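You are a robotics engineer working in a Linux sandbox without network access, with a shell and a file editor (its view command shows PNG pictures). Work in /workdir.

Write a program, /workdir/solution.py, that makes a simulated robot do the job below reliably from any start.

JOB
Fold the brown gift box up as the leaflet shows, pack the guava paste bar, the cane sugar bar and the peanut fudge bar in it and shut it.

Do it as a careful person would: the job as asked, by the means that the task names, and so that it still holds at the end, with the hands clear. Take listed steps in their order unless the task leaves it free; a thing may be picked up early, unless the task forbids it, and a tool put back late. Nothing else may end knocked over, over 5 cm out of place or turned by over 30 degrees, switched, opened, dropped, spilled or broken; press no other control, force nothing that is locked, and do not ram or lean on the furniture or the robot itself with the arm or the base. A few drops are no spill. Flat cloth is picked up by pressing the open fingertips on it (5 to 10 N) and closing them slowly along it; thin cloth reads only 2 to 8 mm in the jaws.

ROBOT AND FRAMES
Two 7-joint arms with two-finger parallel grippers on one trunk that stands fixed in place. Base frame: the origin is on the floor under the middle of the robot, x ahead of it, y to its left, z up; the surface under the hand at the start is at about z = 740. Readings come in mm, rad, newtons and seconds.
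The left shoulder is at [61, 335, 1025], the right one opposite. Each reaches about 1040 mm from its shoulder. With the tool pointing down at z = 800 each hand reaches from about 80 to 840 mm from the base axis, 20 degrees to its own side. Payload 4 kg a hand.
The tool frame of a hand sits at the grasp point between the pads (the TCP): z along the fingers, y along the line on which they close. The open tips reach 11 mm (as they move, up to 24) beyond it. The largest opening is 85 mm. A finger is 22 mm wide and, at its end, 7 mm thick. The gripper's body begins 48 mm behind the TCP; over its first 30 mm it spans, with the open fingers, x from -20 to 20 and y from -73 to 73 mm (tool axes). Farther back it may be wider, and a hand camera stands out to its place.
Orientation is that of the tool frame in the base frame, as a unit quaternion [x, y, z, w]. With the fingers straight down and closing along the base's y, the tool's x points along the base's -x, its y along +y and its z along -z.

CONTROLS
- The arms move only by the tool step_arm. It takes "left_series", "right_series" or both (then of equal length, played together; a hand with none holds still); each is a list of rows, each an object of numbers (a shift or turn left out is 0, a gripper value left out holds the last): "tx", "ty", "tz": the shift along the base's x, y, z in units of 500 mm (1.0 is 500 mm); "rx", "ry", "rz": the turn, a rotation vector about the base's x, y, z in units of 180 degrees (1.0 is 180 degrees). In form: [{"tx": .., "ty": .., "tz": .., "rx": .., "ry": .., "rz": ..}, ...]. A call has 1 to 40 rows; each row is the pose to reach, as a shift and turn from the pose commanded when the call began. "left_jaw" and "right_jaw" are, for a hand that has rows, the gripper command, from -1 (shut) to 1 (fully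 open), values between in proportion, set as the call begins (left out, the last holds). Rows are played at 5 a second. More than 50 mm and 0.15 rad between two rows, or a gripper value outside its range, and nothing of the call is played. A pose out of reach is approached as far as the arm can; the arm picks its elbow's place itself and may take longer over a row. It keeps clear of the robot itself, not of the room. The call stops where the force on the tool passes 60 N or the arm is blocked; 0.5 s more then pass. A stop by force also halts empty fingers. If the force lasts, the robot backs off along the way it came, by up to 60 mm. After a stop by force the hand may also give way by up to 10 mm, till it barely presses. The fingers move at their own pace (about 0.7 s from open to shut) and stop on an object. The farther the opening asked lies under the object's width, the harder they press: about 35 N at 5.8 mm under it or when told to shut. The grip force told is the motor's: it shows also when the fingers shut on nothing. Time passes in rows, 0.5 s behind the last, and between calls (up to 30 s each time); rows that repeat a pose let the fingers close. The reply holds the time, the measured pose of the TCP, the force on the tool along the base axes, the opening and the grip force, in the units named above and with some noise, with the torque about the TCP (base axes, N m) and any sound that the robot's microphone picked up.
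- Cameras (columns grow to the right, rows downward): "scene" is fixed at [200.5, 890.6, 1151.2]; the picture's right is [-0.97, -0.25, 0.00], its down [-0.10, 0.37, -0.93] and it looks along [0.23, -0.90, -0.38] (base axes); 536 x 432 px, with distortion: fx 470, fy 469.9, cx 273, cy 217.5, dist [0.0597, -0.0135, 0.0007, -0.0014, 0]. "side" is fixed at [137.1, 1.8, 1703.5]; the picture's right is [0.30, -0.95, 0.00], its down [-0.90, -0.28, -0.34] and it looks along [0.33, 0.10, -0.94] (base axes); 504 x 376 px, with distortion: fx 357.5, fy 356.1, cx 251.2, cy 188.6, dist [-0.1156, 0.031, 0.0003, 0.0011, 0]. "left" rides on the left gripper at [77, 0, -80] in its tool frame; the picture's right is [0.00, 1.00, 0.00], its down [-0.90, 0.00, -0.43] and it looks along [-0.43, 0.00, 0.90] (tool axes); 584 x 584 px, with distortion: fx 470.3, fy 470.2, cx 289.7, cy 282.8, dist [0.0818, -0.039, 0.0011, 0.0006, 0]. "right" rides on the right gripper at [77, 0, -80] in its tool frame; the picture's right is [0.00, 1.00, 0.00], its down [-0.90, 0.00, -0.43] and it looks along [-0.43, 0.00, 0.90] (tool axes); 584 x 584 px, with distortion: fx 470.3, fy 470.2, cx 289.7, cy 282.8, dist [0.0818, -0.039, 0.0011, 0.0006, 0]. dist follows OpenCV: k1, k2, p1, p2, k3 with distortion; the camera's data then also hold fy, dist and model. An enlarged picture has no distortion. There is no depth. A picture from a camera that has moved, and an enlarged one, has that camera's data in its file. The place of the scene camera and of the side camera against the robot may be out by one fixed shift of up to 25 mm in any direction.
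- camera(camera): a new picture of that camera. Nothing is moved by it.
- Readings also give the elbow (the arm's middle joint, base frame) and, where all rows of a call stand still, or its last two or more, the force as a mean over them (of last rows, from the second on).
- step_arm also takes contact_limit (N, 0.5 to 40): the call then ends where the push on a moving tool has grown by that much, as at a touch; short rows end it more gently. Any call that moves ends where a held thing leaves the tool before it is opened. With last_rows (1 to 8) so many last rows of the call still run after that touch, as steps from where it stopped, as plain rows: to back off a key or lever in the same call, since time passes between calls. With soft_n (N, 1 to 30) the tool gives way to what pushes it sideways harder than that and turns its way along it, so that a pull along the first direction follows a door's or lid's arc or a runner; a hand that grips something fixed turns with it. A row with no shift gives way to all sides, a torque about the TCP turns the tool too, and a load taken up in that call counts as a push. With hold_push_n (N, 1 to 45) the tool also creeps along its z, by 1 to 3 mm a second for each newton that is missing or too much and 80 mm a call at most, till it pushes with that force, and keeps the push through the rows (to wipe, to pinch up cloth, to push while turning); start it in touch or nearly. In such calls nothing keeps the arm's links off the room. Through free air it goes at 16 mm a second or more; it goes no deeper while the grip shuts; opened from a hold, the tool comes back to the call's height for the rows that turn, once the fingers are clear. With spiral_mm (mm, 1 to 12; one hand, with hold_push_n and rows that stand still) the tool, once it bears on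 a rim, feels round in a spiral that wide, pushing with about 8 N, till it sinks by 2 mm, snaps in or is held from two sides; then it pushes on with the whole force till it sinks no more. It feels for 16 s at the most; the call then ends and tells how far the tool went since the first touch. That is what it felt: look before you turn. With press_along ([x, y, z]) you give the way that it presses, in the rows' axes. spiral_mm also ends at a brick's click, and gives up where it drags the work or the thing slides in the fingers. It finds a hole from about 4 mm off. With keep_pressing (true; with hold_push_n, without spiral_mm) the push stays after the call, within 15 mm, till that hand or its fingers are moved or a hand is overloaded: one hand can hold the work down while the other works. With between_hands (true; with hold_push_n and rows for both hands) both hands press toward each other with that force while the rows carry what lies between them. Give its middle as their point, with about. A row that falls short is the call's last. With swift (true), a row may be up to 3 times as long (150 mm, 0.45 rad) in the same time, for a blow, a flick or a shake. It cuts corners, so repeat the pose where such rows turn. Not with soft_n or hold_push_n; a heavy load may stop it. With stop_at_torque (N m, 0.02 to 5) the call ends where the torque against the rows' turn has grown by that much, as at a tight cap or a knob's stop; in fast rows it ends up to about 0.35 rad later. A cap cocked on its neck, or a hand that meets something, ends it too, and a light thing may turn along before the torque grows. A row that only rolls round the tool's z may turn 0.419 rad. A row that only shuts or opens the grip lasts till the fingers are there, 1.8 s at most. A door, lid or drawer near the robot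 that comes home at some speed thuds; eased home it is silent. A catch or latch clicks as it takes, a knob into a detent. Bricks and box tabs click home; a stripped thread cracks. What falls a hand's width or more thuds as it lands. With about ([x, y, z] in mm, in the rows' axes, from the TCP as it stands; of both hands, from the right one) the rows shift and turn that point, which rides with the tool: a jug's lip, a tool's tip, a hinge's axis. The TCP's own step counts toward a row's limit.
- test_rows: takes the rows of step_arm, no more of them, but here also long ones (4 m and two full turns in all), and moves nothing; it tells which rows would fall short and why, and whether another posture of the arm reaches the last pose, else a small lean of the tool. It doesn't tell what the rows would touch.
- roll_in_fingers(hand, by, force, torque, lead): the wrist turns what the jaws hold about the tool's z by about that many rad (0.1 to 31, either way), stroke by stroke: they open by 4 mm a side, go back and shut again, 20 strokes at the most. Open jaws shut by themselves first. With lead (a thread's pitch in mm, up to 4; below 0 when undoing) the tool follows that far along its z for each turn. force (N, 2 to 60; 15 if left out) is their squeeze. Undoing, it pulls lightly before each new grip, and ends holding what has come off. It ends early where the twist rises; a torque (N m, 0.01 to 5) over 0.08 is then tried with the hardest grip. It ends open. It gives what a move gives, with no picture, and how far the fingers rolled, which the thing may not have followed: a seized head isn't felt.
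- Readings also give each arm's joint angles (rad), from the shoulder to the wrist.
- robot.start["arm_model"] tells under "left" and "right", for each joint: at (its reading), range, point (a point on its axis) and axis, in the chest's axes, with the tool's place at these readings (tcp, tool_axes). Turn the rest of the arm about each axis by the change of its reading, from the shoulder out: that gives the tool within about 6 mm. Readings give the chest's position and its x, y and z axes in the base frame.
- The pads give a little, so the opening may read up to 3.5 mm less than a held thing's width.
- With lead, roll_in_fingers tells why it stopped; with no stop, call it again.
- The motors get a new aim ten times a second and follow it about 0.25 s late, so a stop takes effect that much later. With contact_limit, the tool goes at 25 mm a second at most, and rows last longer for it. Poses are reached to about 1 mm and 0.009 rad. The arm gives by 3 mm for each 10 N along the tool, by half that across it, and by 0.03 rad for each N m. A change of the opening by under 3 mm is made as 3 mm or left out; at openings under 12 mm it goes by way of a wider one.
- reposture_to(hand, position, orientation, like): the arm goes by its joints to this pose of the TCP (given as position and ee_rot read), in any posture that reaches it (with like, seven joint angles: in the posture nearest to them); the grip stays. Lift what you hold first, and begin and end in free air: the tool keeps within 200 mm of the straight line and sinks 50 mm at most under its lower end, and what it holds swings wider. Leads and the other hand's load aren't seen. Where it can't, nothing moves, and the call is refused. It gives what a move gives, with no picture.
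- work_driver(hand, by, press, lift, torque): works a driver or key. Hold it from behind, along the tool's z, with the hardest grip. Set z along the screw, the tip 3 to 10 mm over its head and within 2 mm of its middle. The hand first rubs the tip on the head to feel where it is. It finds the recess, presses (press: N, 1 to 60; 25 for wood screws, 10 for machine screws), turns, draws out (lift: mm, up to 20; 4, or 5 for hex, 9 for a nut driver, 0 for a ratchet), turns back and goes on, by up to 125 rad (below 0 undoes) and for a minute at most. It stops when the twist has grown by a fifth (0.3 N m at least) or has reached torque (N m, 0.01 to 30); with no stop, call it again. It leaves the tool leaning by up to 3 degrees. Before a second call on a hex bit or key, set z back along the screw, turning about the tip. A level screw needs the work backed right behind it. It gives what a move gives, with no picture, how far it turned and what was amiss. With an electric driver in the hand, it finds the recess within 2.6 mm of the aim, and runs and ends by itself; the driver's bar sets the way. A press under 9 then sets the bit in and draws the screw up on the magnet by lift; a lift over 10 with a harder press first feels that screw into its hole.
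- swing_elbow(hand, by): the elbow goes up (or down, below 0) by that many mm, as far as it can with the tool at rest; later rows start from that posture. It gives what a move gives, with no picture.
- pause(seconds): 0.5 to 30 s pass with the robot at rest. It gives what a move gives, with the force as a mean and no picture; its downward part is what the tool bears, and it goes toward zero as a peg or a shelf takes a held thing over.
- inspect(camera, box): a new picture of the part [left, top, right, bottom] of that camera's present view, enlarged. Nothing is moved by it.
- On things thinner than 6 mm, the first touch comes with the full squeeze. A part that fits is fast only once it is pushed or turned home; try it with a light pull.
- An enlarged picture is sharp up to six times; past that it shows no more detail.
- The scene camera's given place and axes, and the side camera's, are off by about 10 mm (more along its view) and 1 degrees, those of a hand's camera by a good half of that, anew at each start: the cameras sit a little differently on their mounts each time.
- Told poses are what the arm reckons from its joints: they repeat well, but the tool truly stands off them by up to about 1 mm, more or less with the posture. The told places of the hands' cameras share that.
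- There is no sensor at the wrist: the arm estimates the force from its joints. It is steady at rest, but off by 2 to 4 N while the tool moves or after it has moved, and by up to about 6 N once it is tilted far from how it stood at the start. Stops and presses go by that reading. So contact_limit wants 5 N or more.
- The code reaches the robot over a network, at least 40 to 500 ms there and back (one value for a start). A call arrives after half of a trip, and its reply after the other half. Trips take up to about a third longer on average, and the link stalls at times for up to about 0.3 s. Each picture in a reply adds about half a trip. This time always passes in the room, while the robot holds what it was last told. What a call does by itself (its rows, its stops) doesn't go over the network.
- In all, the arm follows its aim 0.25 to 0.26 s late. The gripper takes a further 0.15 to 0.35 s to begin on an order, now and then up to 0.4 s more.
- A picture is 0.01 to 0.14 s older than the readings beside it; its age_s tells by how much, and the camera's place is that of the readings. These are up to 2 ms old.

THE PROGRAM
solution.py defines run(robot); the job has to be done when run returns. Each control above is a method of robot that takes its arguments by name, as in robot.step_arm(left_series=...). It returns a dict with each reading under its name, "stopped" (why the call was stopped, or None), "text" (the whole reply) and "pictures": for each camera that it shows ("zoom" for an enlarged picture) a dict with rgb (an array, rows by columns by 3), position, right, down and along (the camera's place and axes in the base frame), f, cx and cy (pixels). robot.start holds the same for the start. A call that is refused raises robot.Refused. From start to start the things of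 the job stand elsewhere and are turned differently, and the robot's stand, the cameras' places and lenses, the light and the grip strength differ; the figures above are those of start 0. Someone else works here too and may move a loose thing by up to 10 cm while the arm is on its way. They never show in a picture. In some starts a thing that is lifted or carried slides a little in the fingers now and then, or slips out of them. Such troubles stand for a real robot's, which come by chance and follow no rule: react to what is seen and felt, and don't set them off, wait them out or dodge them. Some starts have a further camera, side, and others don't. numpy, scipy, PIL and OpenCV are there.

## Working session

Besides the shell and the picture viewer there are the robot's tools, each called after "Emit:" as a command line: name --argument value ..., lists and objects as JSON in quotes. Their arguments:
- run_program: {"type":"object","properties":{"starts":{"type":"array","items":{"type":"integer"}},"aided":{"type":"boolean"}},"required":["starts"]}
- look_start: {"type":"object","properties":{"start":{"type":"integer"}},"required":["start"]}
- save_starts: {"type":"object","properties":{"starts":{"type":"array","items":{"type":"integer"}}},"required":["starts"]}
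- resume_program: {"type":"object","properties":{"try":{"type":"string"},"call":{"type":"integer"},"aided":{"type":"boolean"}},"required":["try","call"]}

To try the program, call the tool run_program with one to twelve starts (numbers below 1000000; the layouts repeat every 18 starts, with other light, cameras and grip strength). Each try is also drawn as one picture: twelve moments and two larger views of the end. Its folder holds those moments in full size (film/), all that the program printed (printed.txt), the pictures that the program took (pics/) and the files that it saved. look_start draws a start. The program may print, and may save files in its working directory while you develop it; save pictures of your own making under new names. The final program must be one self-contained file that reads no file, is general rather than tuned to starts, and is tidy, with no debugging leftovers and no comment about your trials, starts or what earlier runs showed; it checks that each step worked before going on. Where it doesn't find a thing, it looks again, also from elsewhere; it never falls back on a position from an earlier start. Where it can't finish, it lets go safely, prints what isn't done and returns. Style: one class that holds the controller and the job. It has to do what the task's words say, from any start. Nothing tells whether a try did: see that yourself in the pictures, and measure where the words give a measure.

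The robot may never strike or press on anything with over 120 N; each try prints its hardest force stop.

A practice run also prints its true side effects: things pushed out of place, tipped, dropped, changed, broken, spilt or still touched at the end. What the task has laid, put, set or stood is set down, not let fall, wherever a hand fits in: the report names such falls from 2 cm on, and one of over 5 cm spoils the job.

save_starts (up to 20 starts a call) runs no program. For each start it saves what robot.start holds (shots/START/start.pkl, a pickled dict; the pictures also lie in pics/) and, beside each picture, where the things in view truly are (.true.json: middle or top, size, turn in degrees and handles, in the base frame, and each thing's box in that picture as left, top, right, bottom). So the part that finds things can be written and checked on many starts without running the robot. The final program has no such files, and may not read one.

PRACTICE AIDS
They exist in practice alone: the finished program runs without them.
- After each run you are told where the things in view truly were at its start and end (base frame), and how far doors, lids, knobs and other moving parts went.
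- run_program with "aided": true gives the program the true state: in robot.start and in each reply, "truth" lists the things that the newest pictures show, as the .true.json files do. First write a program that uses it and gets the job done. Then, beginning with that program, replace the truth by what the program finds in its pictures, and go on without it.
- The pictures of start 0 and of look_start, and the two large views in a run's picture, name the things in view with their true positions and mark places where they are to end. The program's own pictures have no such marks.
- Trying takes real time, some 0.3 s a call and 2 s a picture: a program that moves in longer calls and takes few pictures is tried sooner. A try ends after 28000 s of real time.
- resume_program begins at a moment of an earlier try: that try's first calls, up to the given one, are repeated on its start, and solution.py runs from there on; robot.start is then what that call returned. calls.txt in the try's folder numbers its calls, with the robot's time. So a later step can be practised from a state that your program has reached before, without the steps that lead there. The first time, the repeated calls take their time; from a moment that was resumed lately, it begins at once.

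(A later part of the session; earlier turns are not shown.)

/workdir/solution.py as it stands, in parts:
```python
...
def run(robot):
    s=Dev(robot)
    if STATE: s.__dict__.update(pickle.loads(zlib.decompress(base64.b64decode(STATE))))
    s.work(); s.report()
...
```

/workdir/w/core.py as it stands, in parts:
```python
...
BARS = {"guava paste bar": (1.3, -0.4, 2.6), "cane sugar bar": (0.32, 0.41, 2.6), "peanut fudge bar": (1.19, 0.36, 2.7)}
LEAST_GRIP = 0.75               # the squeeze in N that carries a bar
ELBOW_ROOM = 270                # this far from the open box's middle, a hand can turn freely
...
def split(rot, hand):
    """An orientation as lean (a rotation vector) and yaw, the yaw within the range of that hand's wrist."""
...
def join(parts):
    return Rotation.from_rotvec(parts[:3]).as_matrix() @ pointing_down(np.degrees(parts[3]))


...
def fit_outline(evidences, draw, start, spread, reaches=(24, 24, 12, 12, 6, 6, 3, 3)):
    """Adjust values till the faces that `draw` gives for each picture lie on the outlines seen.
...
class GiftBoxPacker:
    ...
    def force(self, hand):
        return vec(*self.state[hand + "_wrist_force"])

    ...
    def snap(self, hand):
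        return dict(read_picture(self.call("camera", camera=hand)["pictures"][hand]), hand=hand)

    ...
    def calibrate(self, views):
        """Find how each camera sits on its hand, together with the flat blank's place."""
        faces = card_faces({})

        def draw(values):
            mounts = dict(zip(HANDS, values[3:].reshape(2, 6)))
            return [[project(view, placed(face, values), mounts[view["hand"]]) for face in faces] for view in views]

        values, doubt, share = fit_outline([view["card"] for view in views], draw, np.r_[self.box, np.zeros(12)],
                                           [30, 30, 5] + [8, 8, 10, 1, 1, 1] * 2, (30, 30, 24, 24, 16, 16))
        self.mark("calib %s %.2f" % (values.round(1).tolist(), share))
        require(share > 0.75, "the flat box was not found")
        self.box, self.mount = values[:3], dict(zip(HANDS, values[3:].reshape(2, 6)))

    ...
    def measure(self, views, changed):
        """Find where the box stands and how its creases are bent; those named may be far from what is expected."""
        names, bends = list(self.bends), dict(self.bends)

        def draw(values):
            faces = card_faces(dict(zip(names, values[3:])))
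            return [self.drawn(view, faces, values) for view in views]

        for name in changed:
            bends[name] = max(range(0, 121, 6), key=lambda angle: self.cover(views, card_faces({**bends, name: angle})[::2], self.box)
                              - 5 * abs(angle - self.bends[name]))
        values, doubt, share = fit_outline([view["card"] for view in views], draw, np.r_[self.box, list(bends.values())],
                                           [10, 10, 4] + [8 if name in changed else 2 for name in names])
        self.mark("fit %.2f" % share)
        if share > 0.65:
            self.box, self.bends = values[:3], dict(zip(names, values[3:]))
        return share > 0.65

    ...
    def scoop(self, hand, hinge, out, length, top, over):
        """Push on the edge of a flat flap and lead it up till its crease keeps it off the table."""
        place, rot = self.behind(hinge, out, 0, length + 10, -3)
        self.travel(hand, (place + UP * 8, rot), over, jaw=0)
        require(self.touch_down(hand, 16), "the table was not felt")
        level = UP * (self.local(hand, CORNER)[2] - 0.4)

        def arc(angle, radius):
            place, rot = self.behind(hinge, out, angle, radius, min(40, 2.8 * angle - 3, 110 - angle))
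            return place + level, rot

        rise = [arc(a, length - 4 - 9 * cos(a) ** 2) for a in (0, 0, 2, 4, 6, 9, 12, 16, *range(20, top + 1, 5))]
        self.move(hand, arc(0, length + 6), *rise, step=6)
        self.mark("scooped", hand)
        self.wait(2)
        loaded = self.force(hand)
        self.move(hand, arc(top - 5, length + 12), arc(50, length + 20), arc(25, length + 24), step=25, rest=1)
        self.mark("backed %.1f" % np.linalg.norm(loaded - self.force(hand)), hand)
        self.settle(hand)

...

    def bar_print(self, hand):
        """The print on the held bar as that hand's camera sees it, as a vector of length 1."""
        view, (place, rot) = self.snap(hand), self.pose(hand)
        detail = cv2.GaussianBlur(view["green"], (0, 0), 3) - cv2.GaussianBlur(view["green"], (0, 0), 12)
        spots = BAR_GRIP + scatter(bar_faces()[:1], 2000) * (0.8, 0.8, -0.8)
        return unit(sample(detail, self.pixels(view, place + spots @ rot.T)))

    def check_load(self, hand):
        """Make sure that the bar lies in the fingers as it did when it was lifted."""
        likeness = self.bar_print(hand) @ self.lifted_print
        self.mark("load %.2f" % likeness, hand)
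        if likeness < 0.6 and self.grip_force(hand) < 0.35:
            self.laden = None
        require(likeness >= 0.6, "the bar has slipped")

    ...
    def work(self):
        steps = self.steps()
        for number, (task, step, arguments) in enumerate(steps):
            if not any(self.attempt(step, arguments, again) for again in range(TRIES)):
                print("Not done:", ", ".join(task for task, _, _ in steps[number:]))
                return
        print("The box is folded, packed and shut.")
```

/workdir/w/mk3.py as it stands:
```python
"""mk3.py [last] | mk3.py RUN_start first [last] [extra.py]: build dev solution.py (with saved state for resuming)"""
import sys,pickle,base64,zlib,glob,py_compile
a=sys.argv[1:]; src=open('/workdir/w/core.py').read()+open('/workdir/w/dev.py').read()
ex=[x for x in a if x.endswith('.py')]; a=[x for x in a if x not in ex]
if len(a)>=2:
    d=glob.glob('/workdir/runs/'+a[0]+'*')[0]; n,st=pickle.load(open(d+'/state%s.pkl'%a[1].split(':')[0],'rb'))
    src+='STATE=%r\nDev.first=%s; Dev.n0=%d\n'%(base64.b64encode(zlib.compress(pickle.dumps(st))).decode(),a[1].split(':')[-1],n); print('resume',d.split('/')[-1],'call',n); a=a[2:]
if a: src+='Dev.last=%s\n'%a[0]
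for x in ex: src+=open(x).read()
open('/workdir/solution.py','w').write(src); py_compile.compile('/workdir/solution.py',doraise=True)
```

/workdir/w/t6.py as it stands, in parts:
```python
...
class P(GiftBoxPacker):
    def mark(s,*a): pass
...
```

```bash
cd /workdir; cp w/core.py w/core_v9.py; python3 - <<'E'
s=open('w/core.py').read()
old=s[s.index("    def bar_print(self, hand):"):s.index("        self.mark(\"load %.2f\"")]
new='''    def bar_print(self, hand):
        """The print on the held bar, cut from that hand's picture."""
        green = self.snap(hand)["green"]
        return np.float32(cv2.GaussianBlur(green, (0, 0), 3) - cv2.GaussianBlur(green, (0, 0), 12))[BETWEEN_FINGERS]

    def check_load(self, hand):
        """Make sure that the bar lies in the fingers much as it did when it was lifted."""
        likeness = cv2.matchTemplate(self.bar_print(hand), self.lifted_print[6:-6, 6:-6], cv2.TM_CCOEFF_NORMED).max()
'''
s=s.replace(old,new)
s=s.replace("LEAST_GRIP = 0.75 ","BETWEEN_FINGERS = np.s_[270:570, 215:365]   # the part of a hand's picture that a held bar fills\nLEAST_GRIP = 0.75 ")
open('w/core.py','w').write(s)
E
python3 w/mk3.py; grep -n "BETWEEN\|LEAST" w/core.py; python3 w/t6.py all 909 2>&1 | tail -5
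```

```text
23:BETWEEN_FINGERS = np.s_[270:570, 215:365]   # the part of a hand's picture that a held bar fills
24:LEAST_GRIP = 0.75               # the squeeze in N that carries a bar
910:        return np.float32(cv2.GaussianBlur(green, (0, 0), 3) - cv2.GaussianBlur(green, (0, 0), 12))[BETWEEN_FINGERS]
937:            if force > LEAST_GRIP:
                                          ~~~~~~~~~~~~~~^^^^^^
  File "/workdir/w/core.py", line 909, in bar_print
    green = self.snap(hand)["green"]
            ~~~~~~~~~~~~~~~^^^^^^^^^
TypeError: 'NoneType' object is not subscriptable
```

```bash
cd /workdir; grep -n "check_load\|bar_print\|def snap" w/mock.py w/t6.py | head
```

```text
w/t6.py:5:    def snap(s,h): return None
```

Emit:
run_program --starts '[956,961]' --aided true

```text
start 956: the program ran to its end; ended at 1861 s after 615 calls; force stops 0; side effects: none; picture: runs/068_start956/film.png
truly, at the start (base frame, mm): brown gift box middle [367.0, 73.0, 741.0], turned -81.0 degrees; guava paste bar middle [433.0, 510.0, 748.0], turned 56.0 degrees; brown gift box inside top [371.0, 74.0, 742.0], turned -81.0 degrees; cane sugar bar middle [513.0, 307.0, 748.0], turned 104.0 degrees; peanut fudge bar middle [605.0, -214.0, 748.0], turned -73.0 degrees; brown gift box right outer wall middle [387.0, -48.0, 741.0], turned to -0.0 degrees (shut 90.0, open 0.0); brown gift box right wall top middle [392.0, -82.0, 741.0], turned to 0.0 degrees (shut 90.0, open 0.0); brown gift box right front ear middle [300.0, -53.0, 741.0], turned to -0.0 degrees (shut 90.0, open 0.0); brown gift box right inner wall middle [398.0, -115.0, 741.0], turned to 0.0 degrees (shut 90.0, open 0.0); brown gift box right back ear middle [470.0, -24.0, 741.0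], turned to 0.0 degrees (shut 90.0, open 0.0); brown gift box front wall middle [280.0, 59.0, 741.0], turned to 0.0 degrees (shut 90.0, open 0.0); brown gift box back wall middle [454.0, 88.0, 741.0], turned to -0.0 degrees (shut 90.0, open 0.0); brown gift box right lid wing middle [558.0, -3.0, 741.0], turned to 0.0 degrees (shut 90.0, open 0.0); brown gift box lid middle [539.0, 102.0, 741.0], turned to -0.0 degrees (shut 90.0, open 0.0); brown gift box left outer wall middle [347.0, 194.0, 741.0], turned to -0.0 degrees (shut 90.0, open 0.0); brown gift box left front ear middle [263.0, 171.0, 741.0], turned to -0.0 degrees (shut 90.0, open 0.0)
truly, at the end (base frame, mm): brown gift box middle [432.0, -150.0, 741.0], turned 1.0 degrees; guava paste bar middle [483.0, -147.0, 750.0], turned 90.0 degrees; brown gift box inside top [432.0, -146.0, 742.0], turned 1.0 degrees; cane sugar bar middle [382.0, -145.0, 750.0], turned 92.0 degrees; peanut fudge bar middle [432.0, -148.0, 750.0], turned 91.0 degrees; brown gift box front wall middle [432.0, -207.0, 773.0], turned to 89.4 degrees (shut 90.0, open 0.0); brown gift box tuck flap middle [432.0, -205.0, 772.0], turned to 88.3 degrees (shut 90.0, open 0.0); brown gift box lid middle [432.0, -150.0, 803.0], turned to 91.3 degrees (shut 90.0, open 0.0); brown gift box left wall top middle [343.0, -151.0, 805.0], turned to 88.5 degrees (shut 90.0, open 0.0); brown gift box right wall top middle [520.0, -149.0, 805.0], turned to 88.6 degrees (shut 90.0, open 0.0); brown gift box left front ear middle [343.0, -183.0, 772.0], turned to 89.6 degrees (shut 90.0, open 0.0); brown gift box right front ear middle [521.0, -181.0, 772.0], turned to 89.5 degrees (shut 90.0, open 0.0); brown gift box left lid wing middle [351.0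, -151.0, 779.0], turned to 95.2 degrees (shut 90.0, open 0.0); brown gift box right lid wing middle [513.0, -149.0, 779.0], turned to 92.9 degrees (shut 90.0, open 0.0); brown gift box left inner wall middle [346.0, -151.0, 774.0], turned to 90.8 degrees (shut 90.0, open 0.0); brown gift box left outer wall middle [341.0, -151.0, 773.0], turned to 89.6 degrees (shut 90.0, open 0.0)
truly, parts that move: brown gift box right outer wall turns from 90 (shut) to 0 (open) degrees: -0 at the start, -0 to 90.4 on the way, 89.6 at the end; brown gift box right wall top turns from 90 (shut) to 0 (open) degrees: 0 at the start, -0.3 to 103.7 on the way, 88.6 at the end; brown gift box right front ear turns from 90 (shut) to 0 (open) degrees: -0 at the start, -12 to 156 on the way, 89.5 at the end; brown gift box right inner wall turns from 90 (shut) to 0 (open) degrees: 0 at the start, 0 to 104.3 on the way, 90.8 at the end; brown gift box right back ear turns from 90 (shut) to 0 (open) degrees: 0 at the start, -14.6 to 153.2 on the way, 89.5 at the end; brown gift box front wall turns from 90 (shut) to 0 (open) degrees: 0 at the start, 0 to 146.7 on the way, 89.4 at the end; brown gift box back wall turns from 90 (shut) to 0 (open) degrees: -0 at the start, -0 to 147.5 on the way, 90.8 at the end; brown gift box right lid wing turns from 90 (shut) to 0 (open) degrees: 0 at the start, 0 to 157.9 on the way, 92.9 at the end
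The box is folded, packed and shut.
END bw=91 fw=89 lbe=90 lfe=90 liw=91 low=90 lwt=88 lw=95 lid=91 rbe=90 rfe=90 riw=91 row=90 rwt=89 rw=93 tuck=88 guav[52,3,10] cane[-49,6,10] pean[1,2,10]

start 961: the program ran to its end; ended at 1676 s after 678 calls; force stops 0; side effects: none; picture: runs/068_start961/film.png
truly, at the start (base frame, mm): brown gift box middle [435.0, 217.0, 741.0], turned -72.0 degrees; guava paste bar middle [451.0, 412.0, 750.0], turned -164.0 degrees; brown gift box inside top [438.0, 218.0, 742.0], turned -72.0 degrees; cane sugar bar middle [460.0, 501.0, 748.0], turned -3.0 degrees; peanut fudge bar middle [488.0, -187.0, 748.0], turned 1.0 degrees; brown gift box right front ear middle [387.0, 83.0, 741.0], turned to -0.0 degrees (shut 90.0, open 0.0); brown gift box right outer wall middle [472.0, 100.0, 741.0], turned to -0.0 degrees (shut 90.0, open 0.0); brown gift box right wall top middle [483.0, 67.0, 741.0], turned to -0.0 degrees (shut 90.0, open 0.0); brown gift box right inner wall middle [493.0, 35.0, 741.0], turned to -0.0 degrees (shut 90.0, open 0.0); brown gift box front wall middle [351.0, 190.0, 741.0], turned to -0.0 degrees (shut 90.0, open 0.0); brown gift box right back ear middle [551.0, 136.0, 741.0], turned to 0.0 degrees (shut 90.0, open 0.0); brown gift box left inner wall middle [376.0, 399.0, 741.0], turned to 0.0 degrees (shut 90.0, open 0.0); brown gift box back wall middle [519.0, 244.0, 741.0], turned to 0.0 degrees (shut 90.0, open 0.0); brown gift box left front ear middle [318.0, 299.0, 741.0], turned to -0.0 degrees (shut 90.0, open 0.0); brown gift box left wall top middle [387.0, 367.0, 741.0], turned to 0.0 degrees (shut 90.0, open 0.0); brown gift box left back ear middle [482.0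, 351.0, 741.0], turned to 0.0 degrees (shut 90.0, open 0.0)
truly, at the end (base frame, mm): brown gift box middle [431.0, -150.0, 741.0], turned 0.0 degrees; guava paste bar middle [481.0, -145.0, 750.0], turned 90.0 degrees; cane sugar bar middle [380.0, -145.0, 750.0], turned -89.0 degrees; peanut fudge bar middle [430.0, -145.0, 750.0], turned -90.0 degrees; brown gift box front wall middle [431.0, -206.0, 773.0], turned to 89.6 degrees (shut 90.0, open 0.0); brown gift box tuck flap middle [431.0, -204.0, 772.0], turned to 88.2 degrees (shut 90.0, open 0.0); brown gift box lid middle [431.0, -150.0, 803.0], turned to 91.4 degrees (shut 90.0, open 0.0); brown gift box left wall top middle [342.0, -151.0, 805.0], turned to 88.7 degrees (shut 90.0, open 0.0); brown gift box right wall top middle [520.0, -150.0, 805.0], turned to 88.7 degrees (shut 90.0, open 0.0); brown gift box left front ear middle [343.0, -182.0, 772.0], turned to 89.6 degrees (shut 90.0, open 0.0); brown gift box right front ear middle [520.0, -181.0, 772.0], turned to 89.5 degrees (shut 90.0, open 0.0); brown gift box left lid wing middle [350.0, -150.0, 779.0], turned to 94.1 degrees (shut 90.0, open 0.0); brown gift box right lid wing middle [511.0, -150.0, 779.0], turned to 95.0 degrees (shut 90.0, open 0.0); brown gift box left inner wall middle [345.0, -151.0, 774.0], turned to 90.7 degrees (shut 90.0, open 0.0); brown gift box right inner wall middle [517.0, -150.0, 774.0], turned to 90.7 degrees (shut 90.0, open 0.0); brown gift box left outer wall middle [340.0, -151.0, 773.0], turned to 89.6 degrees (shut 90.0, open 0.0)
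truly, parts that move: brown gift box right front ear turns from 90 (shut) to 0 (open) degrees: -0 at the start, -11.2 to 153.8 on the way, 89.5 at the end; brown gift box right outer wall turns from 90 (shut) to 0 (open) degrees: -0 at the start, -0.2 to 90.4 on the way, 89.6 at the end; brown gift box right wall top turns from 90 (shut) to 0 (open) degrees: -0 at the start, -0.3 to 103.4 on the way, 88.7 at the end; brown gift box right inner wall turns from 90 (shut) to 0 (open) degrees: -0 at the start, -0 to 104.8 on the way, 90.7 at the end; brown gift box front wall turns from 90 (shut) to 0 (open) degrees: -0 at the start, -0 to 146.3 on the way, 89.6 at the end; brown gift box right back ear turns from 90 (shut) to 0 (open) degrees: 0 at the start, -19.1 to 155.4 on the way, 89.5 at the end; brown gift box left inner wall turns from 90 (shut) to 0 (open) degrees: 0 at the start, 0 to 105.8 on the way, 90.7 at the end; brown gift box back wall turns from 90 (shut) to 0 (open) degrees: 0 at the start, 0 to 148.6 on the way, 90.7 at the end
The box is folded, packed and shut.
END bw=91 fw=90 lbe=90 lfe=90 liw=91 low=90 lwt=89 lw=94 lid=91 rbe=90 rfe=90 riw=91 row=90 rwt=89 rw=95 tuck=88 guav[50,5,10] cane[-51,5,10] pean[-1,5,10]
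```

View /workdir/runs/068_start961/film.png

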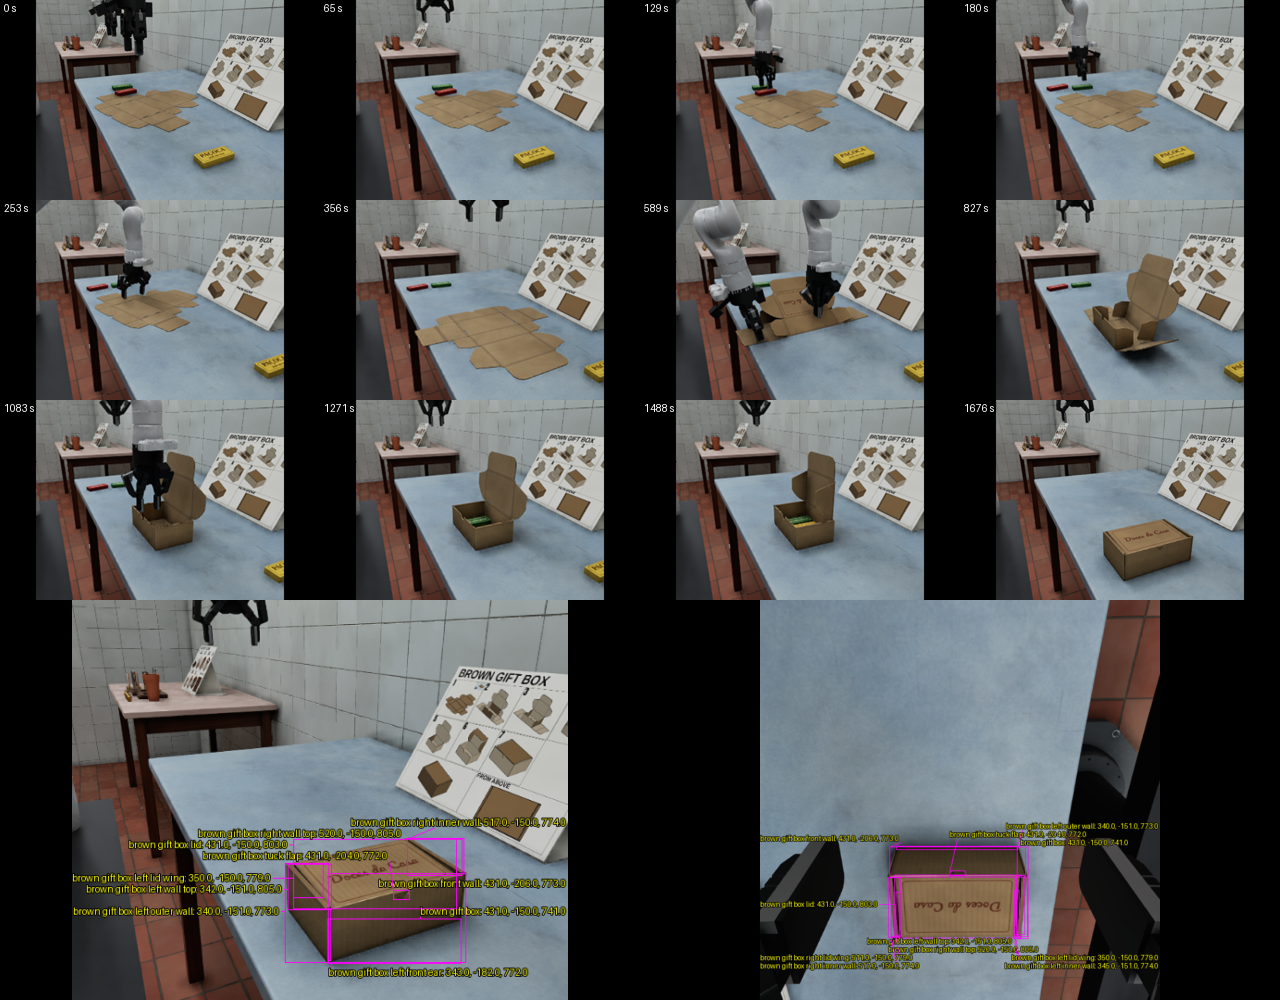

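```bash
cd /workdir; grep -h "FAILED\|load\|grip c\|leant\|thud\|STOP" runs/068*/marks.txt | cut -c1-150
```

```text
[52] grip c37.4 o40.0 18.9 [-214,181,6] f[0,0,-2] o40 box-0+0+0/-0 
[56] load 1.00 [-257,240,28] f[1,-1,-1] o40 box-0+0+0/-0 held[-3,-1,16] t0 
[75] grip c37.3 o38.9 3.9 [333,190,6] f[1,1,-1] o39 box-0+0+0/-0 
[79] load 1.00 [366,200,28] f[2,0,0] o39 box-0+0+0/-0 held[0,0,16] t0 
[159] fit 0.98  STOP stopped in row 1 (left hand): the held thing left the tool; 
[401] grip c37.4 o37.5 0.9 [-517,6,6] f[1,-1,0] o38 box-0-1+0/+0 
[406] load 0.98 [-269,13,29] f[-1,0,0] o38 box-0-1+0/+0 held[-1,0,18] t0 
[434] grip c37.4 o40.0 17.1 [-365,131,5] f[0,0,-2] o40 box-0-1+0/+0 
[439] load 0.96 [-269,14,28] f[-1,0,-2] o40 box-0-1+0/+0 held[-3,0,17] t0 
[481] grip c37.3 o38.9 4.4 [254,192,6] f[2,0,1] o39 box+0-0+0/+0 
[486] load 0.96 [270,13,28] f[4,1,-1] o39 box+0-0+0/+0 held[-1,0,16] t0 
[53] grip c37.4 o37.5 0.7 [-180,62,7] f[-1,0,-1] o38 box+0-0+0/+0 
[66] grip c36.4 o36.5 2.0 [-181,62,6] f[-1,-1,-2] o36 box+0-0+0/+0 
[70] load 0.99 [-338,6,28] f[1,0,-2] o36 box+0-0+0/+0 held[1,0,16] t2 
[89] grip c37.4 o40.0 17.4 [-265,101,6] f[1,0,-2] o40 box+0-0+0/+0 
[93] load 0.93 [-306,121,28] f[0,-1,-1] o40 box+0-0+0/+0 held[-2,0,17] t0 
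[112] grip c37.3 o38.9 3.6 [396,-81,6] f[1,0,-2] o39 box+0-0+0/+0 
[116] load 0.98 [514,-6,28] f[2,0,-1] o39 box+0-0+0/+0 held[-1,2,17] t0 
[151] grip c37.3 o38.9 3.3 [165,281,6] f[-1,0,-1] o39 box+1-0+0/+0 
[155] load 0.99 [175,303,29] f[0,-1,-2] o39 box+1-0+0/+0 held[-2,1,18] t0 
[220] fit 0.96  STOP stopped in row 1 (left hand): the held thing left the tool; 
[462] grip c37.4 o37.5 0.9 [-542,-91,6] f[0,-1,-2] o38 box+0-1+0/+0 
[468] load 0.97 [-270,13,28] f[0,1,-2] o38 box+0-1+0/+0 held[-3,0,17] t1 
[496] grip c37.4 o40.0 17.6 [-545,25,5] f[0,0,-2] o40 box+1-1+0/+0 
[502] load 0.95 [-270,12,28] f[-1,-1,-2] o40 box+1-1+0/+0 held[-3,0,17] t0 
[544] grip c37.3 o38.9 3.9 [292,165,7] f[2,-2,-1] o39 box+1-1+0/+1 
[549] load 0.85 [270,14,29] f[1,-1,0] o39 box+1-1+0/+1 held[-1,-1,18] t0 
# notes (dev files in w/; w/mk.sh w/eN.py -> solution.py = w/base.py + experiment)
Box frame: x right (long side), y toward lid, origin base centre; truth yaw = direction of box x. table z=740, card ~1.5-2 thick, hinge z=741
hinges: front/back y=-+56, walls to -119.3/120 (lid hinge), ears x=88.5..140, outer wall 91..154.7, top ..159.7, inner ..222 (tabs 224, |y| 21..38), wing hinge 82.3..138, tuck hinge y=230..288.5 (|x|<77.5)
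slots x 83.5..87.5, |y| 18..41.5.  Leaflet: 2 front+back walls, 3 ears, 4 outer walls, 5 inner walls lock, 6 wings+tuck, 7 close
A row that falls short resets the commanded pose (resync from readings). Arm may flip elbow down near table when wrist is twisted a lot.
Wrist range: BOTH hands yaw +35..-315 (about +Z from start orientation; left near centre only to about +5). Beyond that the elbow flips down (bad).
```

```bash
cd /workdir; python3 - <<'E'
s=open('w/core.py').read()
s=s.replace('''        loaded = self.force(hand)
''','').replace('''        self.mark("backed %.1f" % np.linalg.norm(loaded - self.force(hand)), hand)
''','''        self.mark("backed", hand)
''')
s=s.replace("values, doubt, share = fit_outline([view[\"card\"] for view in views], draw, np.r_[self.box, np.zeros(12)],\n                                           [30","values, _, share = fit_outline([view[\"card\"] for view in views], draw, np.r_[self.box, np.zeros(12)],\n                                       [30")
s=s.replace("values, doubt, share = fit_outline([view[\"card\"] for view in views], draw, np.r_[self.box, list(bends.values())],\n                                           [10","values, _, share = fit_outline([view[\"card\"] for view in views], draw, np.r_[self.box, list(bends.values())],\n                                       [10")
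s='''"""Fold the gift box from its flat blank, pack the three bars in it and shut it.

Lengths are in mm and angles in degrees. The box's own frame has its origin on the table under the middle of the base,
x along the long side to the box's right and y toward the lid. The box and the bars are found by fitting their outlines
to the pictures of the hand cameras, and each step is checked in the same way before the next one begins.
"""
'''+s
open('w/core.py','w').write(s)
open('w/final.py','w').write('''"""Build the final solution.py from core.py."""
import re,py_compile
s=''.join(l for l in open('/workdir/w/core.py') if not re.match(r'\\s*self\\.mark\\(',l))
assert 'mark(' not in s
s+='\\n\\ndef run(robot):\\n    GiftBoxPacker(robot).work()\\n'
open('/workdir/solution.py','w').write(s); py_compile.compile('/workdir/solution.py',doraise=True); print(len(s.split('\\n')),'lines')
''')
E
python3 w/final.py; python3 -m pyflakes solution.py 2>&1 | head; grep -n "#" solution.py | cut -c1-170; grep -n "print(\|open(" solution.py; tail -22 solution.py
```

```text
1146 lines
python3.13: No module named pyflakes
22:CORNER = (-11.0, 0.0, 24.0)     # edge of the shut fingertips on the side away from the camera
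23:BAR_GRIP = (0.0, 0.0, 22.3)     # where the middle of a held bar lies, level with the fingertips
27:# name: (how warm and how green its wrapper is, the mm of squeeze that hold it without a dent)
29:BETWEEN_FINGERS = np.s_[270:570, 215:365]   # the part of a hand's picture that a held bar fills
30:LEAST_GRIP = 0.75               # the squeeze in N that carries a bar
31:ELBOW_ROOM = 270                # this far from the open box's middle, a hand can turn freely
32:TWIST_SLIP = 0.14               # the fingers turn by this share more than the card they press on
107:# -------------------------------------------------------------------- shapes
173:# -------------------------------------------------------------------- pictures
293:    # ---------------------------------------------------------------- moving
398:    # ---------------------------------------------------------------- looking
561:    # ---------------------------------------------------------------- the box's frame
582:    # ---------------------------------------------------------------- holding and dragging
662:    # ---------------------------------------------------------------- raising flaps
757:                # The gripper's linkage has to pass in front of the lid's wing, and then keep behind the front ear.
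874:    # ---------------------------------------------------------------- packing
1004:    # ---------------------------------------------------------------- shutting
1093:    # ---------------------------------------------------------------- the job
884:    def bar_print(self, hand):
891:        likeness = cv2.matchTemplate(self.bar_print(hand), self.lifted_print[6:-6, 6:-6], cv2.TM_CCOEFF_NORMED).max()
913:                self.laden, self.lifted_print = hand, self.bar_print(hand)
1131:            print("Trouble:", trouble)
1139:                print("Not done:", ", ".join(task for task, _, _ in steps[number:]))
1141:        print("The box is folded, packed and shut.")
    def attempt(self, step, arguments, again):
        try:
            if again and self.flat_place is not None:
                self.observe()
            step(*arguments)
            return True
        except (Trouble, self.robot.Refused) as trouble:
            print("Trouble:", trouble)
        self.withdraw()
        return False

    def work(self):
        steps = self.steps()
        for number, (task, step, arguments) in enumerate(steps):
            if not any(self.attempt(step, arguments, again) for again in range(TRIES)):
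                print("Not done:", ", ".join(task for task, _, _ in steps[number:]))
                return
        print("The box is folded, packed and shut.")


def run(robot):
    GiftBoxPacker(robot).work()
```

Emit:
run_program --starts '[945,948,952]'

```text
start 945: the program ran to its end; ended at 2036 s after 698 calls; force stops 0; side effects: none; picture: runs/069_start945/film.png
truly, at the start (base frame, mm): brown gift box middle [655.0, 85.0, 741.0], turned 132.0 degrees; guava paste bar middle [484.0, 351.0, 748.0], turned -111.0 degrees; brown gift box inside top [652.0, 82.0, 742.0], turned 132.0 degrees; cane sugar bar middle [710.0, 324.0, 748.0], turned 170.0 degrees; peanut fudge bar middle [628.0, -315.0, 748.0], turned -2.0 degrees; brown gift box tuck flap middle [464.0, -89.0, 741.0], turned to -0.0 degrees (shut 90.0, open 0.0); brown gift box left lid wing middle [597.0, -112.0, 741.0], turned to 0.0 degrees (shut 90.0, open 0.0); brown gift box lid middle [526.0, -33.0, 741.0], turned to -0.0 degrees (shut 90.0, open 0.0); brown gift box left back ear middle [667.0, -57.0, 741.0], turned to 0.0 degrees (shut 90.0, open 0.0); brown gift box back wall middle [590.0, 25.0, 741.0], turned to -0.0 degrees (shut 90.0, open 0.0); brown gift box right inner wall middle [526.0, 226.0, 741.0], turned to 0.0 degrees (shut 90.0, open 0.0); brown gift box right lid wing middle [453.0, 45.0, 741.0], turned to 0.0 degrees (shut 90.0, open 0.0); brown gift box right wall top middle [549.0, 201.0, 741.0], turned to 0.0 degrees (shut 90.0, open 0.0); brown gift box right outer wall middle [572.0, 176.0, 741.0], turned to -0.0 degrees (shut 90.0, open 0.0); brown gift box right back ear middle [515.0, 110.0, 741.0], turned to 0.0 degrees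 (shut 90.0, open 0.0); brown gift box right front ear middle [643.0, 227.0, 741.0], turned to -0.0 degrees (shut 90.0, open 0.0)
truly, at the end (base frame, mm): brown gift box middle [562.0, -151.0, 741.0], turned 0.0 degrees; guava paste bar middle [613.0, -149.0, 750.0], turned -90.0 degrees; brown gift box inside top [562.0, -147.0, 742.0], turned 0.0 degrees; cane sugar bar middle [511.0, -151.0, 750.0], turned 91.0 degrees; brown gift box left wall top middle [473.0, -152.0, 805.0], turned to 88.4 degrees (shut 90.0, open 0.0); brown gift box left front ear middle [474.0, -183.0, 771.0], turned to 89.8 degrees (shut 90.0, open 0.0); brown gift box front wall middle [562.0, -207.0, 773.0], turned to 89.7 degrees (shut 90.0, open 0.0); brown gift box tuck flap middle [562.0, -205.0, 772.0], turned to 88.1 degrees (shut 90.0, open 0.0); brown gift box left lid wing middle [482.0, -151.0, 779.0], turned to 95.0 degrees (shut 90.0, open 0.0); brown gift box left outer wall middle [471.0, -152.0, 773.0], turned to 89.6 degrees (shut 90.0, open 0.0); brown gift box lid middle [562.0, -151.0, 803.0], turned to 91.5 degrees (shut 90.0, open 0.0); brown gift box left inner wall middle [476.0, -152.0, 774.0], turned to 91.0 degrees (shut 90.0, open 0.0); brown gift box left back ear middle [473.0, -121.0, 771.0], turned to 89.5 degrees (shut 90.0, open 0.0); brown gift box right wall top middle [651.0, -150.0, 805.0], turned to 88.4 degrees (shut 90.0, open 0.0); brown gift box right front ear middle [651.0, -182.0, 771.0], turned to 89.5 degrees (shut 90.0, open 0.0); brown gift box right lid wing middle [642.0, -150.0, 779.0], turned to 95.0 degrees (shut 90.0, open 0.0)
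truly, parts that move: brown gift box tuck flap turns from 90 (shut) to 0 (open) degrees: -0 at the start, -28.2 to 126.6 on the way, 88.1 at the end; brown gift box left lid wing turns from 90 (shut) to 0 (open) degrees: 0 at the start, 0 to 159.6 on the way, 95 at the end; brown gift box lid turns from 90 (shut) to 0 (open) degrees: -0 at the start, -4.1 to 91.5 on the way, 91.5 at the end; brown gift box left back ear turns from 90 (shut) to 0 (open) degrees: 0 at the start, -18 to 152.7 on the way, 89.5 at the end; brown gift box back wall turns from 90 (shut) to 0 (open) degrees: -0 at the start, -0 to 148.3 on the way, 90.7 at the end; brown gift box right inner wall turns from 90 (shut) to 0 (open) degrees: 0 at the start, 0 to 103 on the way, 91 at the end; brown gift box right lid wing turns from 90 (shut) to 0 (open) degrees: 0 at the start, 0 to 160.3 on the way, 95 at the end; brown gift box right wall top turns from 90 (shut) to 0 (open) degrees: 0 at the start, -0.3 to 103.6 on the way, 88.4 at the end
Trouble: the bar has slipped
The box is folded, packed and shut.

start 948: the program ran to its end; ended at 1575 s after 630 calls; force stops 0; side effects: none; picture: runs/069_start948/film.png
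truly, at the start (base frame, mm): brown gift box middle [348.0, 34.0, 741.0], turned -86.0 degrees; guava paste bar middle [618.0, 421.0, 748.0], turned 15.0 degrees; brown gift box inside top [352.0, 35.0, 742.0], turned -86.0 degrees; cane sugar bar middle [454.0, 324.0, 748.0], turned 163.0 degrees; peanut fudge bar middle [565.0, -152.0, 748.0], turned 93.0 degrees; brown gift box right lid wing middle [532.0, -58.0, 741.0], turned to 0.0 degrees (shut 90.0, open 0.0); brown gift box right back ear middle [443.0, -72.0, 741.0], turned to 0.0 degrees (shut 90.0, open 0.0); brown gift box lid middle [523.0, 48.0, 741.0], turned to -0.0 degrees (shut 90.0, open 0.0); brown gift box tuck flap middle [606.0, 54.0, 741.0], turned to -0.0 degrees (shut 90.0, open 0.0); brown gift box back wall middle [436.0, 41.0, 741.0], turned to -0.0 degrees (shut 90.0, open 0.0); brown gift box right outer wall middle [358.0, -88.0, 741.0], turned to -0.0 degrees (shut 90.0, open 0.0); brown gift box right wall top middle [360.0, -123.0, 741.0], turned to 0.0 degrees (shut 90.0, open 0.0); brown gift box right inner wall middle [363.0, -156.0, 741.0], turned to 0.0 degrees (shut 90.0, open 0.0); gift box leaflet middle [796.0, 16.0, 873.0], turned -90.0 degrees; brown gift box left inner wall middle [333.0, 225.0, 741.0], turned to 0.0 degrees (shut 90.0, open 0.0); brown gift box left back ear middle [426.0, 154.0, 741.0], turned to 0.0 degrees (shut 90.0, open 0.0)
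truly, at the end (base frame, mm): brown gift box middle [434.0, -148.0, 741.0], turned 1.0 degrees; brown gift box inside top [434.0, -144.0, 742.0], turned 1.0 degrees; cane sugar bar middle [383.0, -147.0, 750.0], turned 93.0 degrees; peanut fudge bar middle [433.0, -147.0, 750.0], turned -89.0 degrees; brown gift box front wall middle [435.0, -204.0, 773.0], turned to 89.4 degrees (shut 90.0, open 0.0); brown gift box tuck flap middle [435.0, -202.0, 772.0], turned to 88.4 degrees (shut 90.0, open 0.0); brown gift box lid middle [434.0, -148.0, 803.0], turned to 91.2 degrees (shut 90.0, open 0.0); brown gift box left wall top middle [345.0, -150.0, 805.0], turned to 88.5 degrees (shut 90.0, open 0.0); brown gift box left front ear middle [346.0, -181.0, 772.0], turned to 89.7 degrees (shut 90.0, open 0.0); brown gift box right wall top middle [523.0, -146.0, 805.0], turned to 88.6 degrees (shut 90.0, open 0.0); brown gift box right front ear middle [523.0, -178.0, 772.0], turned to 89.5 degrees (shut 90.0, open 0.0); brown gift box left lid wing middle [354.0, -149.0, 779.0], turned to 94.9 degrees (shut 90.0, open 0.0); brown gift box right lid wing middle [514.0, -146.0, 779.0], turned to 96.0 degrees (shut 90.0, open 0.0); brown gift box left inner wall middle [348.0, -149.0, 774.0], turned to 90.9 degrees (shut 90.0, open 0.0); brown gift box left outer wall middle [343.0, -150.0, 773.0], turned to 89.6 degrees (shut 90.0, open 0.0); brown gift box right inner wall middle [520.0, -146.0, 774.0], turned to 90.8 degrees (shut 90.0, open 0.0)
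truly, parts that move: brown gift box right lid wing turns from 90 (shut) to 0 (open) degrees: 0 at the start, -0.2 to 160.8 on the way, 96 at the end; brown gift box right back ear turns from 90 (shut) to 0 (open) degrees: 0 at the start, -18.8 to 153.9 on the way, 89.5 at the end; brown gift box lid turns from 90 (shut) to 0 (open) degrees: -0 at the start, -3.2 to 91.2 on the way, 91.2 at the end; brown gift box tuck flap turns from 90 (shut) to 0 (open) degrees: -0 at the start, -27.8 to 114 on the way, 88.4 at the end; brown gift box back wall turns from 90 (shut) to 0 (open) degrees: -0 at the start, -0 to 148.5 on the way, 91 at the end; brown gift box right outer wall turns from 90 (shut) to 0 (open) degrees: -0 at the start, -0 to 90.4 on the way, 89.6 at the end; brown gift box right wall top turns from 90 (shut) to 0 (open) degrees: 0 at the start, -0.2 to 103.5 on the way, 88.6 at the end; brown gift box right inner wall turns from 90 (shut) to 0 (open) degrees: 0 at the start, 0 to 106.2 on the way, 90.8 at the end
The box is folded, packed and shut.

start 952: the program ran to its end; ended at 1221 s after 536 calls; force stops 0; side effects: none; picture: runs/069_start952/film.png
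truly, at the start (base frame, mm): brown gift box middle [513.0, -184.0, 741.0], turned -135.0 degrees; guava paste bar middle [436.0, 161.0, 748.0], turned 102.0 degrees; brown gift box inside top [516.0, -187.0, 742.0], turned -135.0 degrees; cane sugar bar middle [546.0, 237.0, 748.0], turned -86.0 degrees; peanut fudge bar middle [340.0, -437.0, 748.0], turned -78.0 degrees; brown gift box right outer wall middle [425.0, -271.0, 741.0], turned to -0.0 degrees (shut 90.0, open 0.0); brown gift box right back ear middle [493.0, -325.0, 741.0], turned to 0.0 degrees (shut 90.0, open 0.0); brown gift box right wall top middle [401.0, -295.0, 741.0], turned to 0.0 degrees (shut 90.0, open 0.0); brown gift box right inner wall middle [377.0, -318.0, 741.0], turned to 0.0 degrees (shut 90.0, open 0.0); brown gift box left front ear middle [533.0, -43.0, 741.0], turned to -0.0 degrees (shut 90.0, open 0.0); brown gift box right front ear middle [372.0, -202.0, 741.0], turned to -0.0 degrees (shut 90.0, open 0.0); brown gift box back wall middle [575.0, -247.0, 741.0], turned to -0.0 degrees (shut 90.0, open 0.0); brown gift box right lid wing middle [561.0, -384.0, 741.0], turned to 0.0 degrees (shut 90.0, open 0.0); brown gift box front wall middle [451.0, -122.0, 741.0], turned to 0.0 degrees (shut 90.0, open 0.0); brown gift box lid middle [636.0, -309.0, 741.0], turned to -0.0 degrees (shut 90.0, open 0.0); brown gift box left outer wall middle [600.0, -98.0, 741.0], turned to -0.0 degrees (shut 90.0, open 0.0)
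truly, at the end (base frame, mm): brown gift box middle [432.0, -1.0, 741.0], turned -90.0 degrees; guava paste bar middle [559.0, 363.0, 748.0], turned 102.0 degrees; brown gift box inside top [436.0, -1.0, 742.0], turned -90.0 degrees; cane sugar bar middle [469.0, 442.0, 748.0], turned -86.0 degrees; peanut fudge bar middle [351.0, -475.0, 748.0], turned -78.0 degrees; brown gift box right lid wing middle [525.0, -108.0, 855.0], turned to -0.3 degrees (shut 90.0, open 0.0); brown gift box left lid wing middle [526.0, 105.0, 855.0], turned to 0.1 degrees (shut 90.0, open 0.0); brown gift box right inner wall middle [431.0, -192.0, 742.0], turned to 0.9 degrees (shut 90.0, open 0.0); brown gift box left inner wall middle [434.0, 190.0, 742.0], turned to 0.4 degrees (shut 90.0, open 0.0); brown gift box right wall top middle [431.0, -158.0, 741.0], turned to 0.8 degrees (shut 90.0, open 0.0); brown gift box left wall top middle [433.0, 156.0, 741.0], turned to 0.7 degrees (shut 90.0, open 0.0); brown gift box right front ear middle [375.0, -114.0, 771.0], turned to 1.5 degrees (shut 90.0, open 0.0); brown gift box right back ear middle [474.0, -94.0, 777.0], turned to 78.5 degrees (shut 90.0, open 0.0); brown gift box right outer wall middle [432.0, -124.0, 741.0], turned to -0.0 degrees (shut 90.0, open 0.0); brown gift box left outer wall middle [433.0, 122.0, 741.0], turned to 0.0 degrees (shut 90.0, open 0.0); brown gift box left back ear middle [475.0, 87.0, 778.0], turned to 89.7 degrees (shut 90.0, open 0.0)
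truly, parts that move: brown gift box right outer wall turns from 90 (shut) to 0 (open) degrees: -0 at the start, -0 to 2.1 on the way, -0 at the end; brown gift box right back ear turns from 90 (shut) to 0 (open) degrees: 0 at the start, -18.6 to 133.6 on the way, 78.5 at the end; brown gift box right wall top turns from 90 (shut) to 0 (open) degrees: 0 at the start, -0.4 to 10.8 on the way, 0.8 at the end; brown gift box right inner wall turns from 90 (shut) to 0 (open) degrees: 0 at the start, 0 to 2.6 on the way, 0.9 at the end; brown gift box left front ear turns from 90 (shut) to 0 (open) degrees: -0 at the start, -0.9 to 154.4 on the way, 91.7 at the end; brown gift box right front ear turns from 90 (shut) to 0 (open) degrees: -0 at the start, -11.5 to 1.5 on the way, 1.5 at the end; brown gift box back wall turns from 90 (shut) to 0 (open) degrees: -0 at the start, -0 to 148.5 on the way, 72.2 at the end; brown gift box right lid wing turns from 90 (shut) to 0 (open) degrees: 0 at the start, -0.3 to 0.1 on the way, -0.3 at the end
Trouble: the side flap does not stay up
Trouble: the side flap does not stay up
Trouble: the side flap does not stay up
Trouble: the side flap does not stay up
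Trouble: the side flap does not stay up
Trouble: the side flap does not stay up
Trouble: the side flap does not stay up
Trouble: the side flap does not stay up
Not done: raise the right side, raise the left side, lock the right side, lock the left side, pack the guava paste bar, pack the cane sugar bar, pack the peanut fudge bar, fold the right wing, fold the left wing, bend the tuck flap, shut the lid
```

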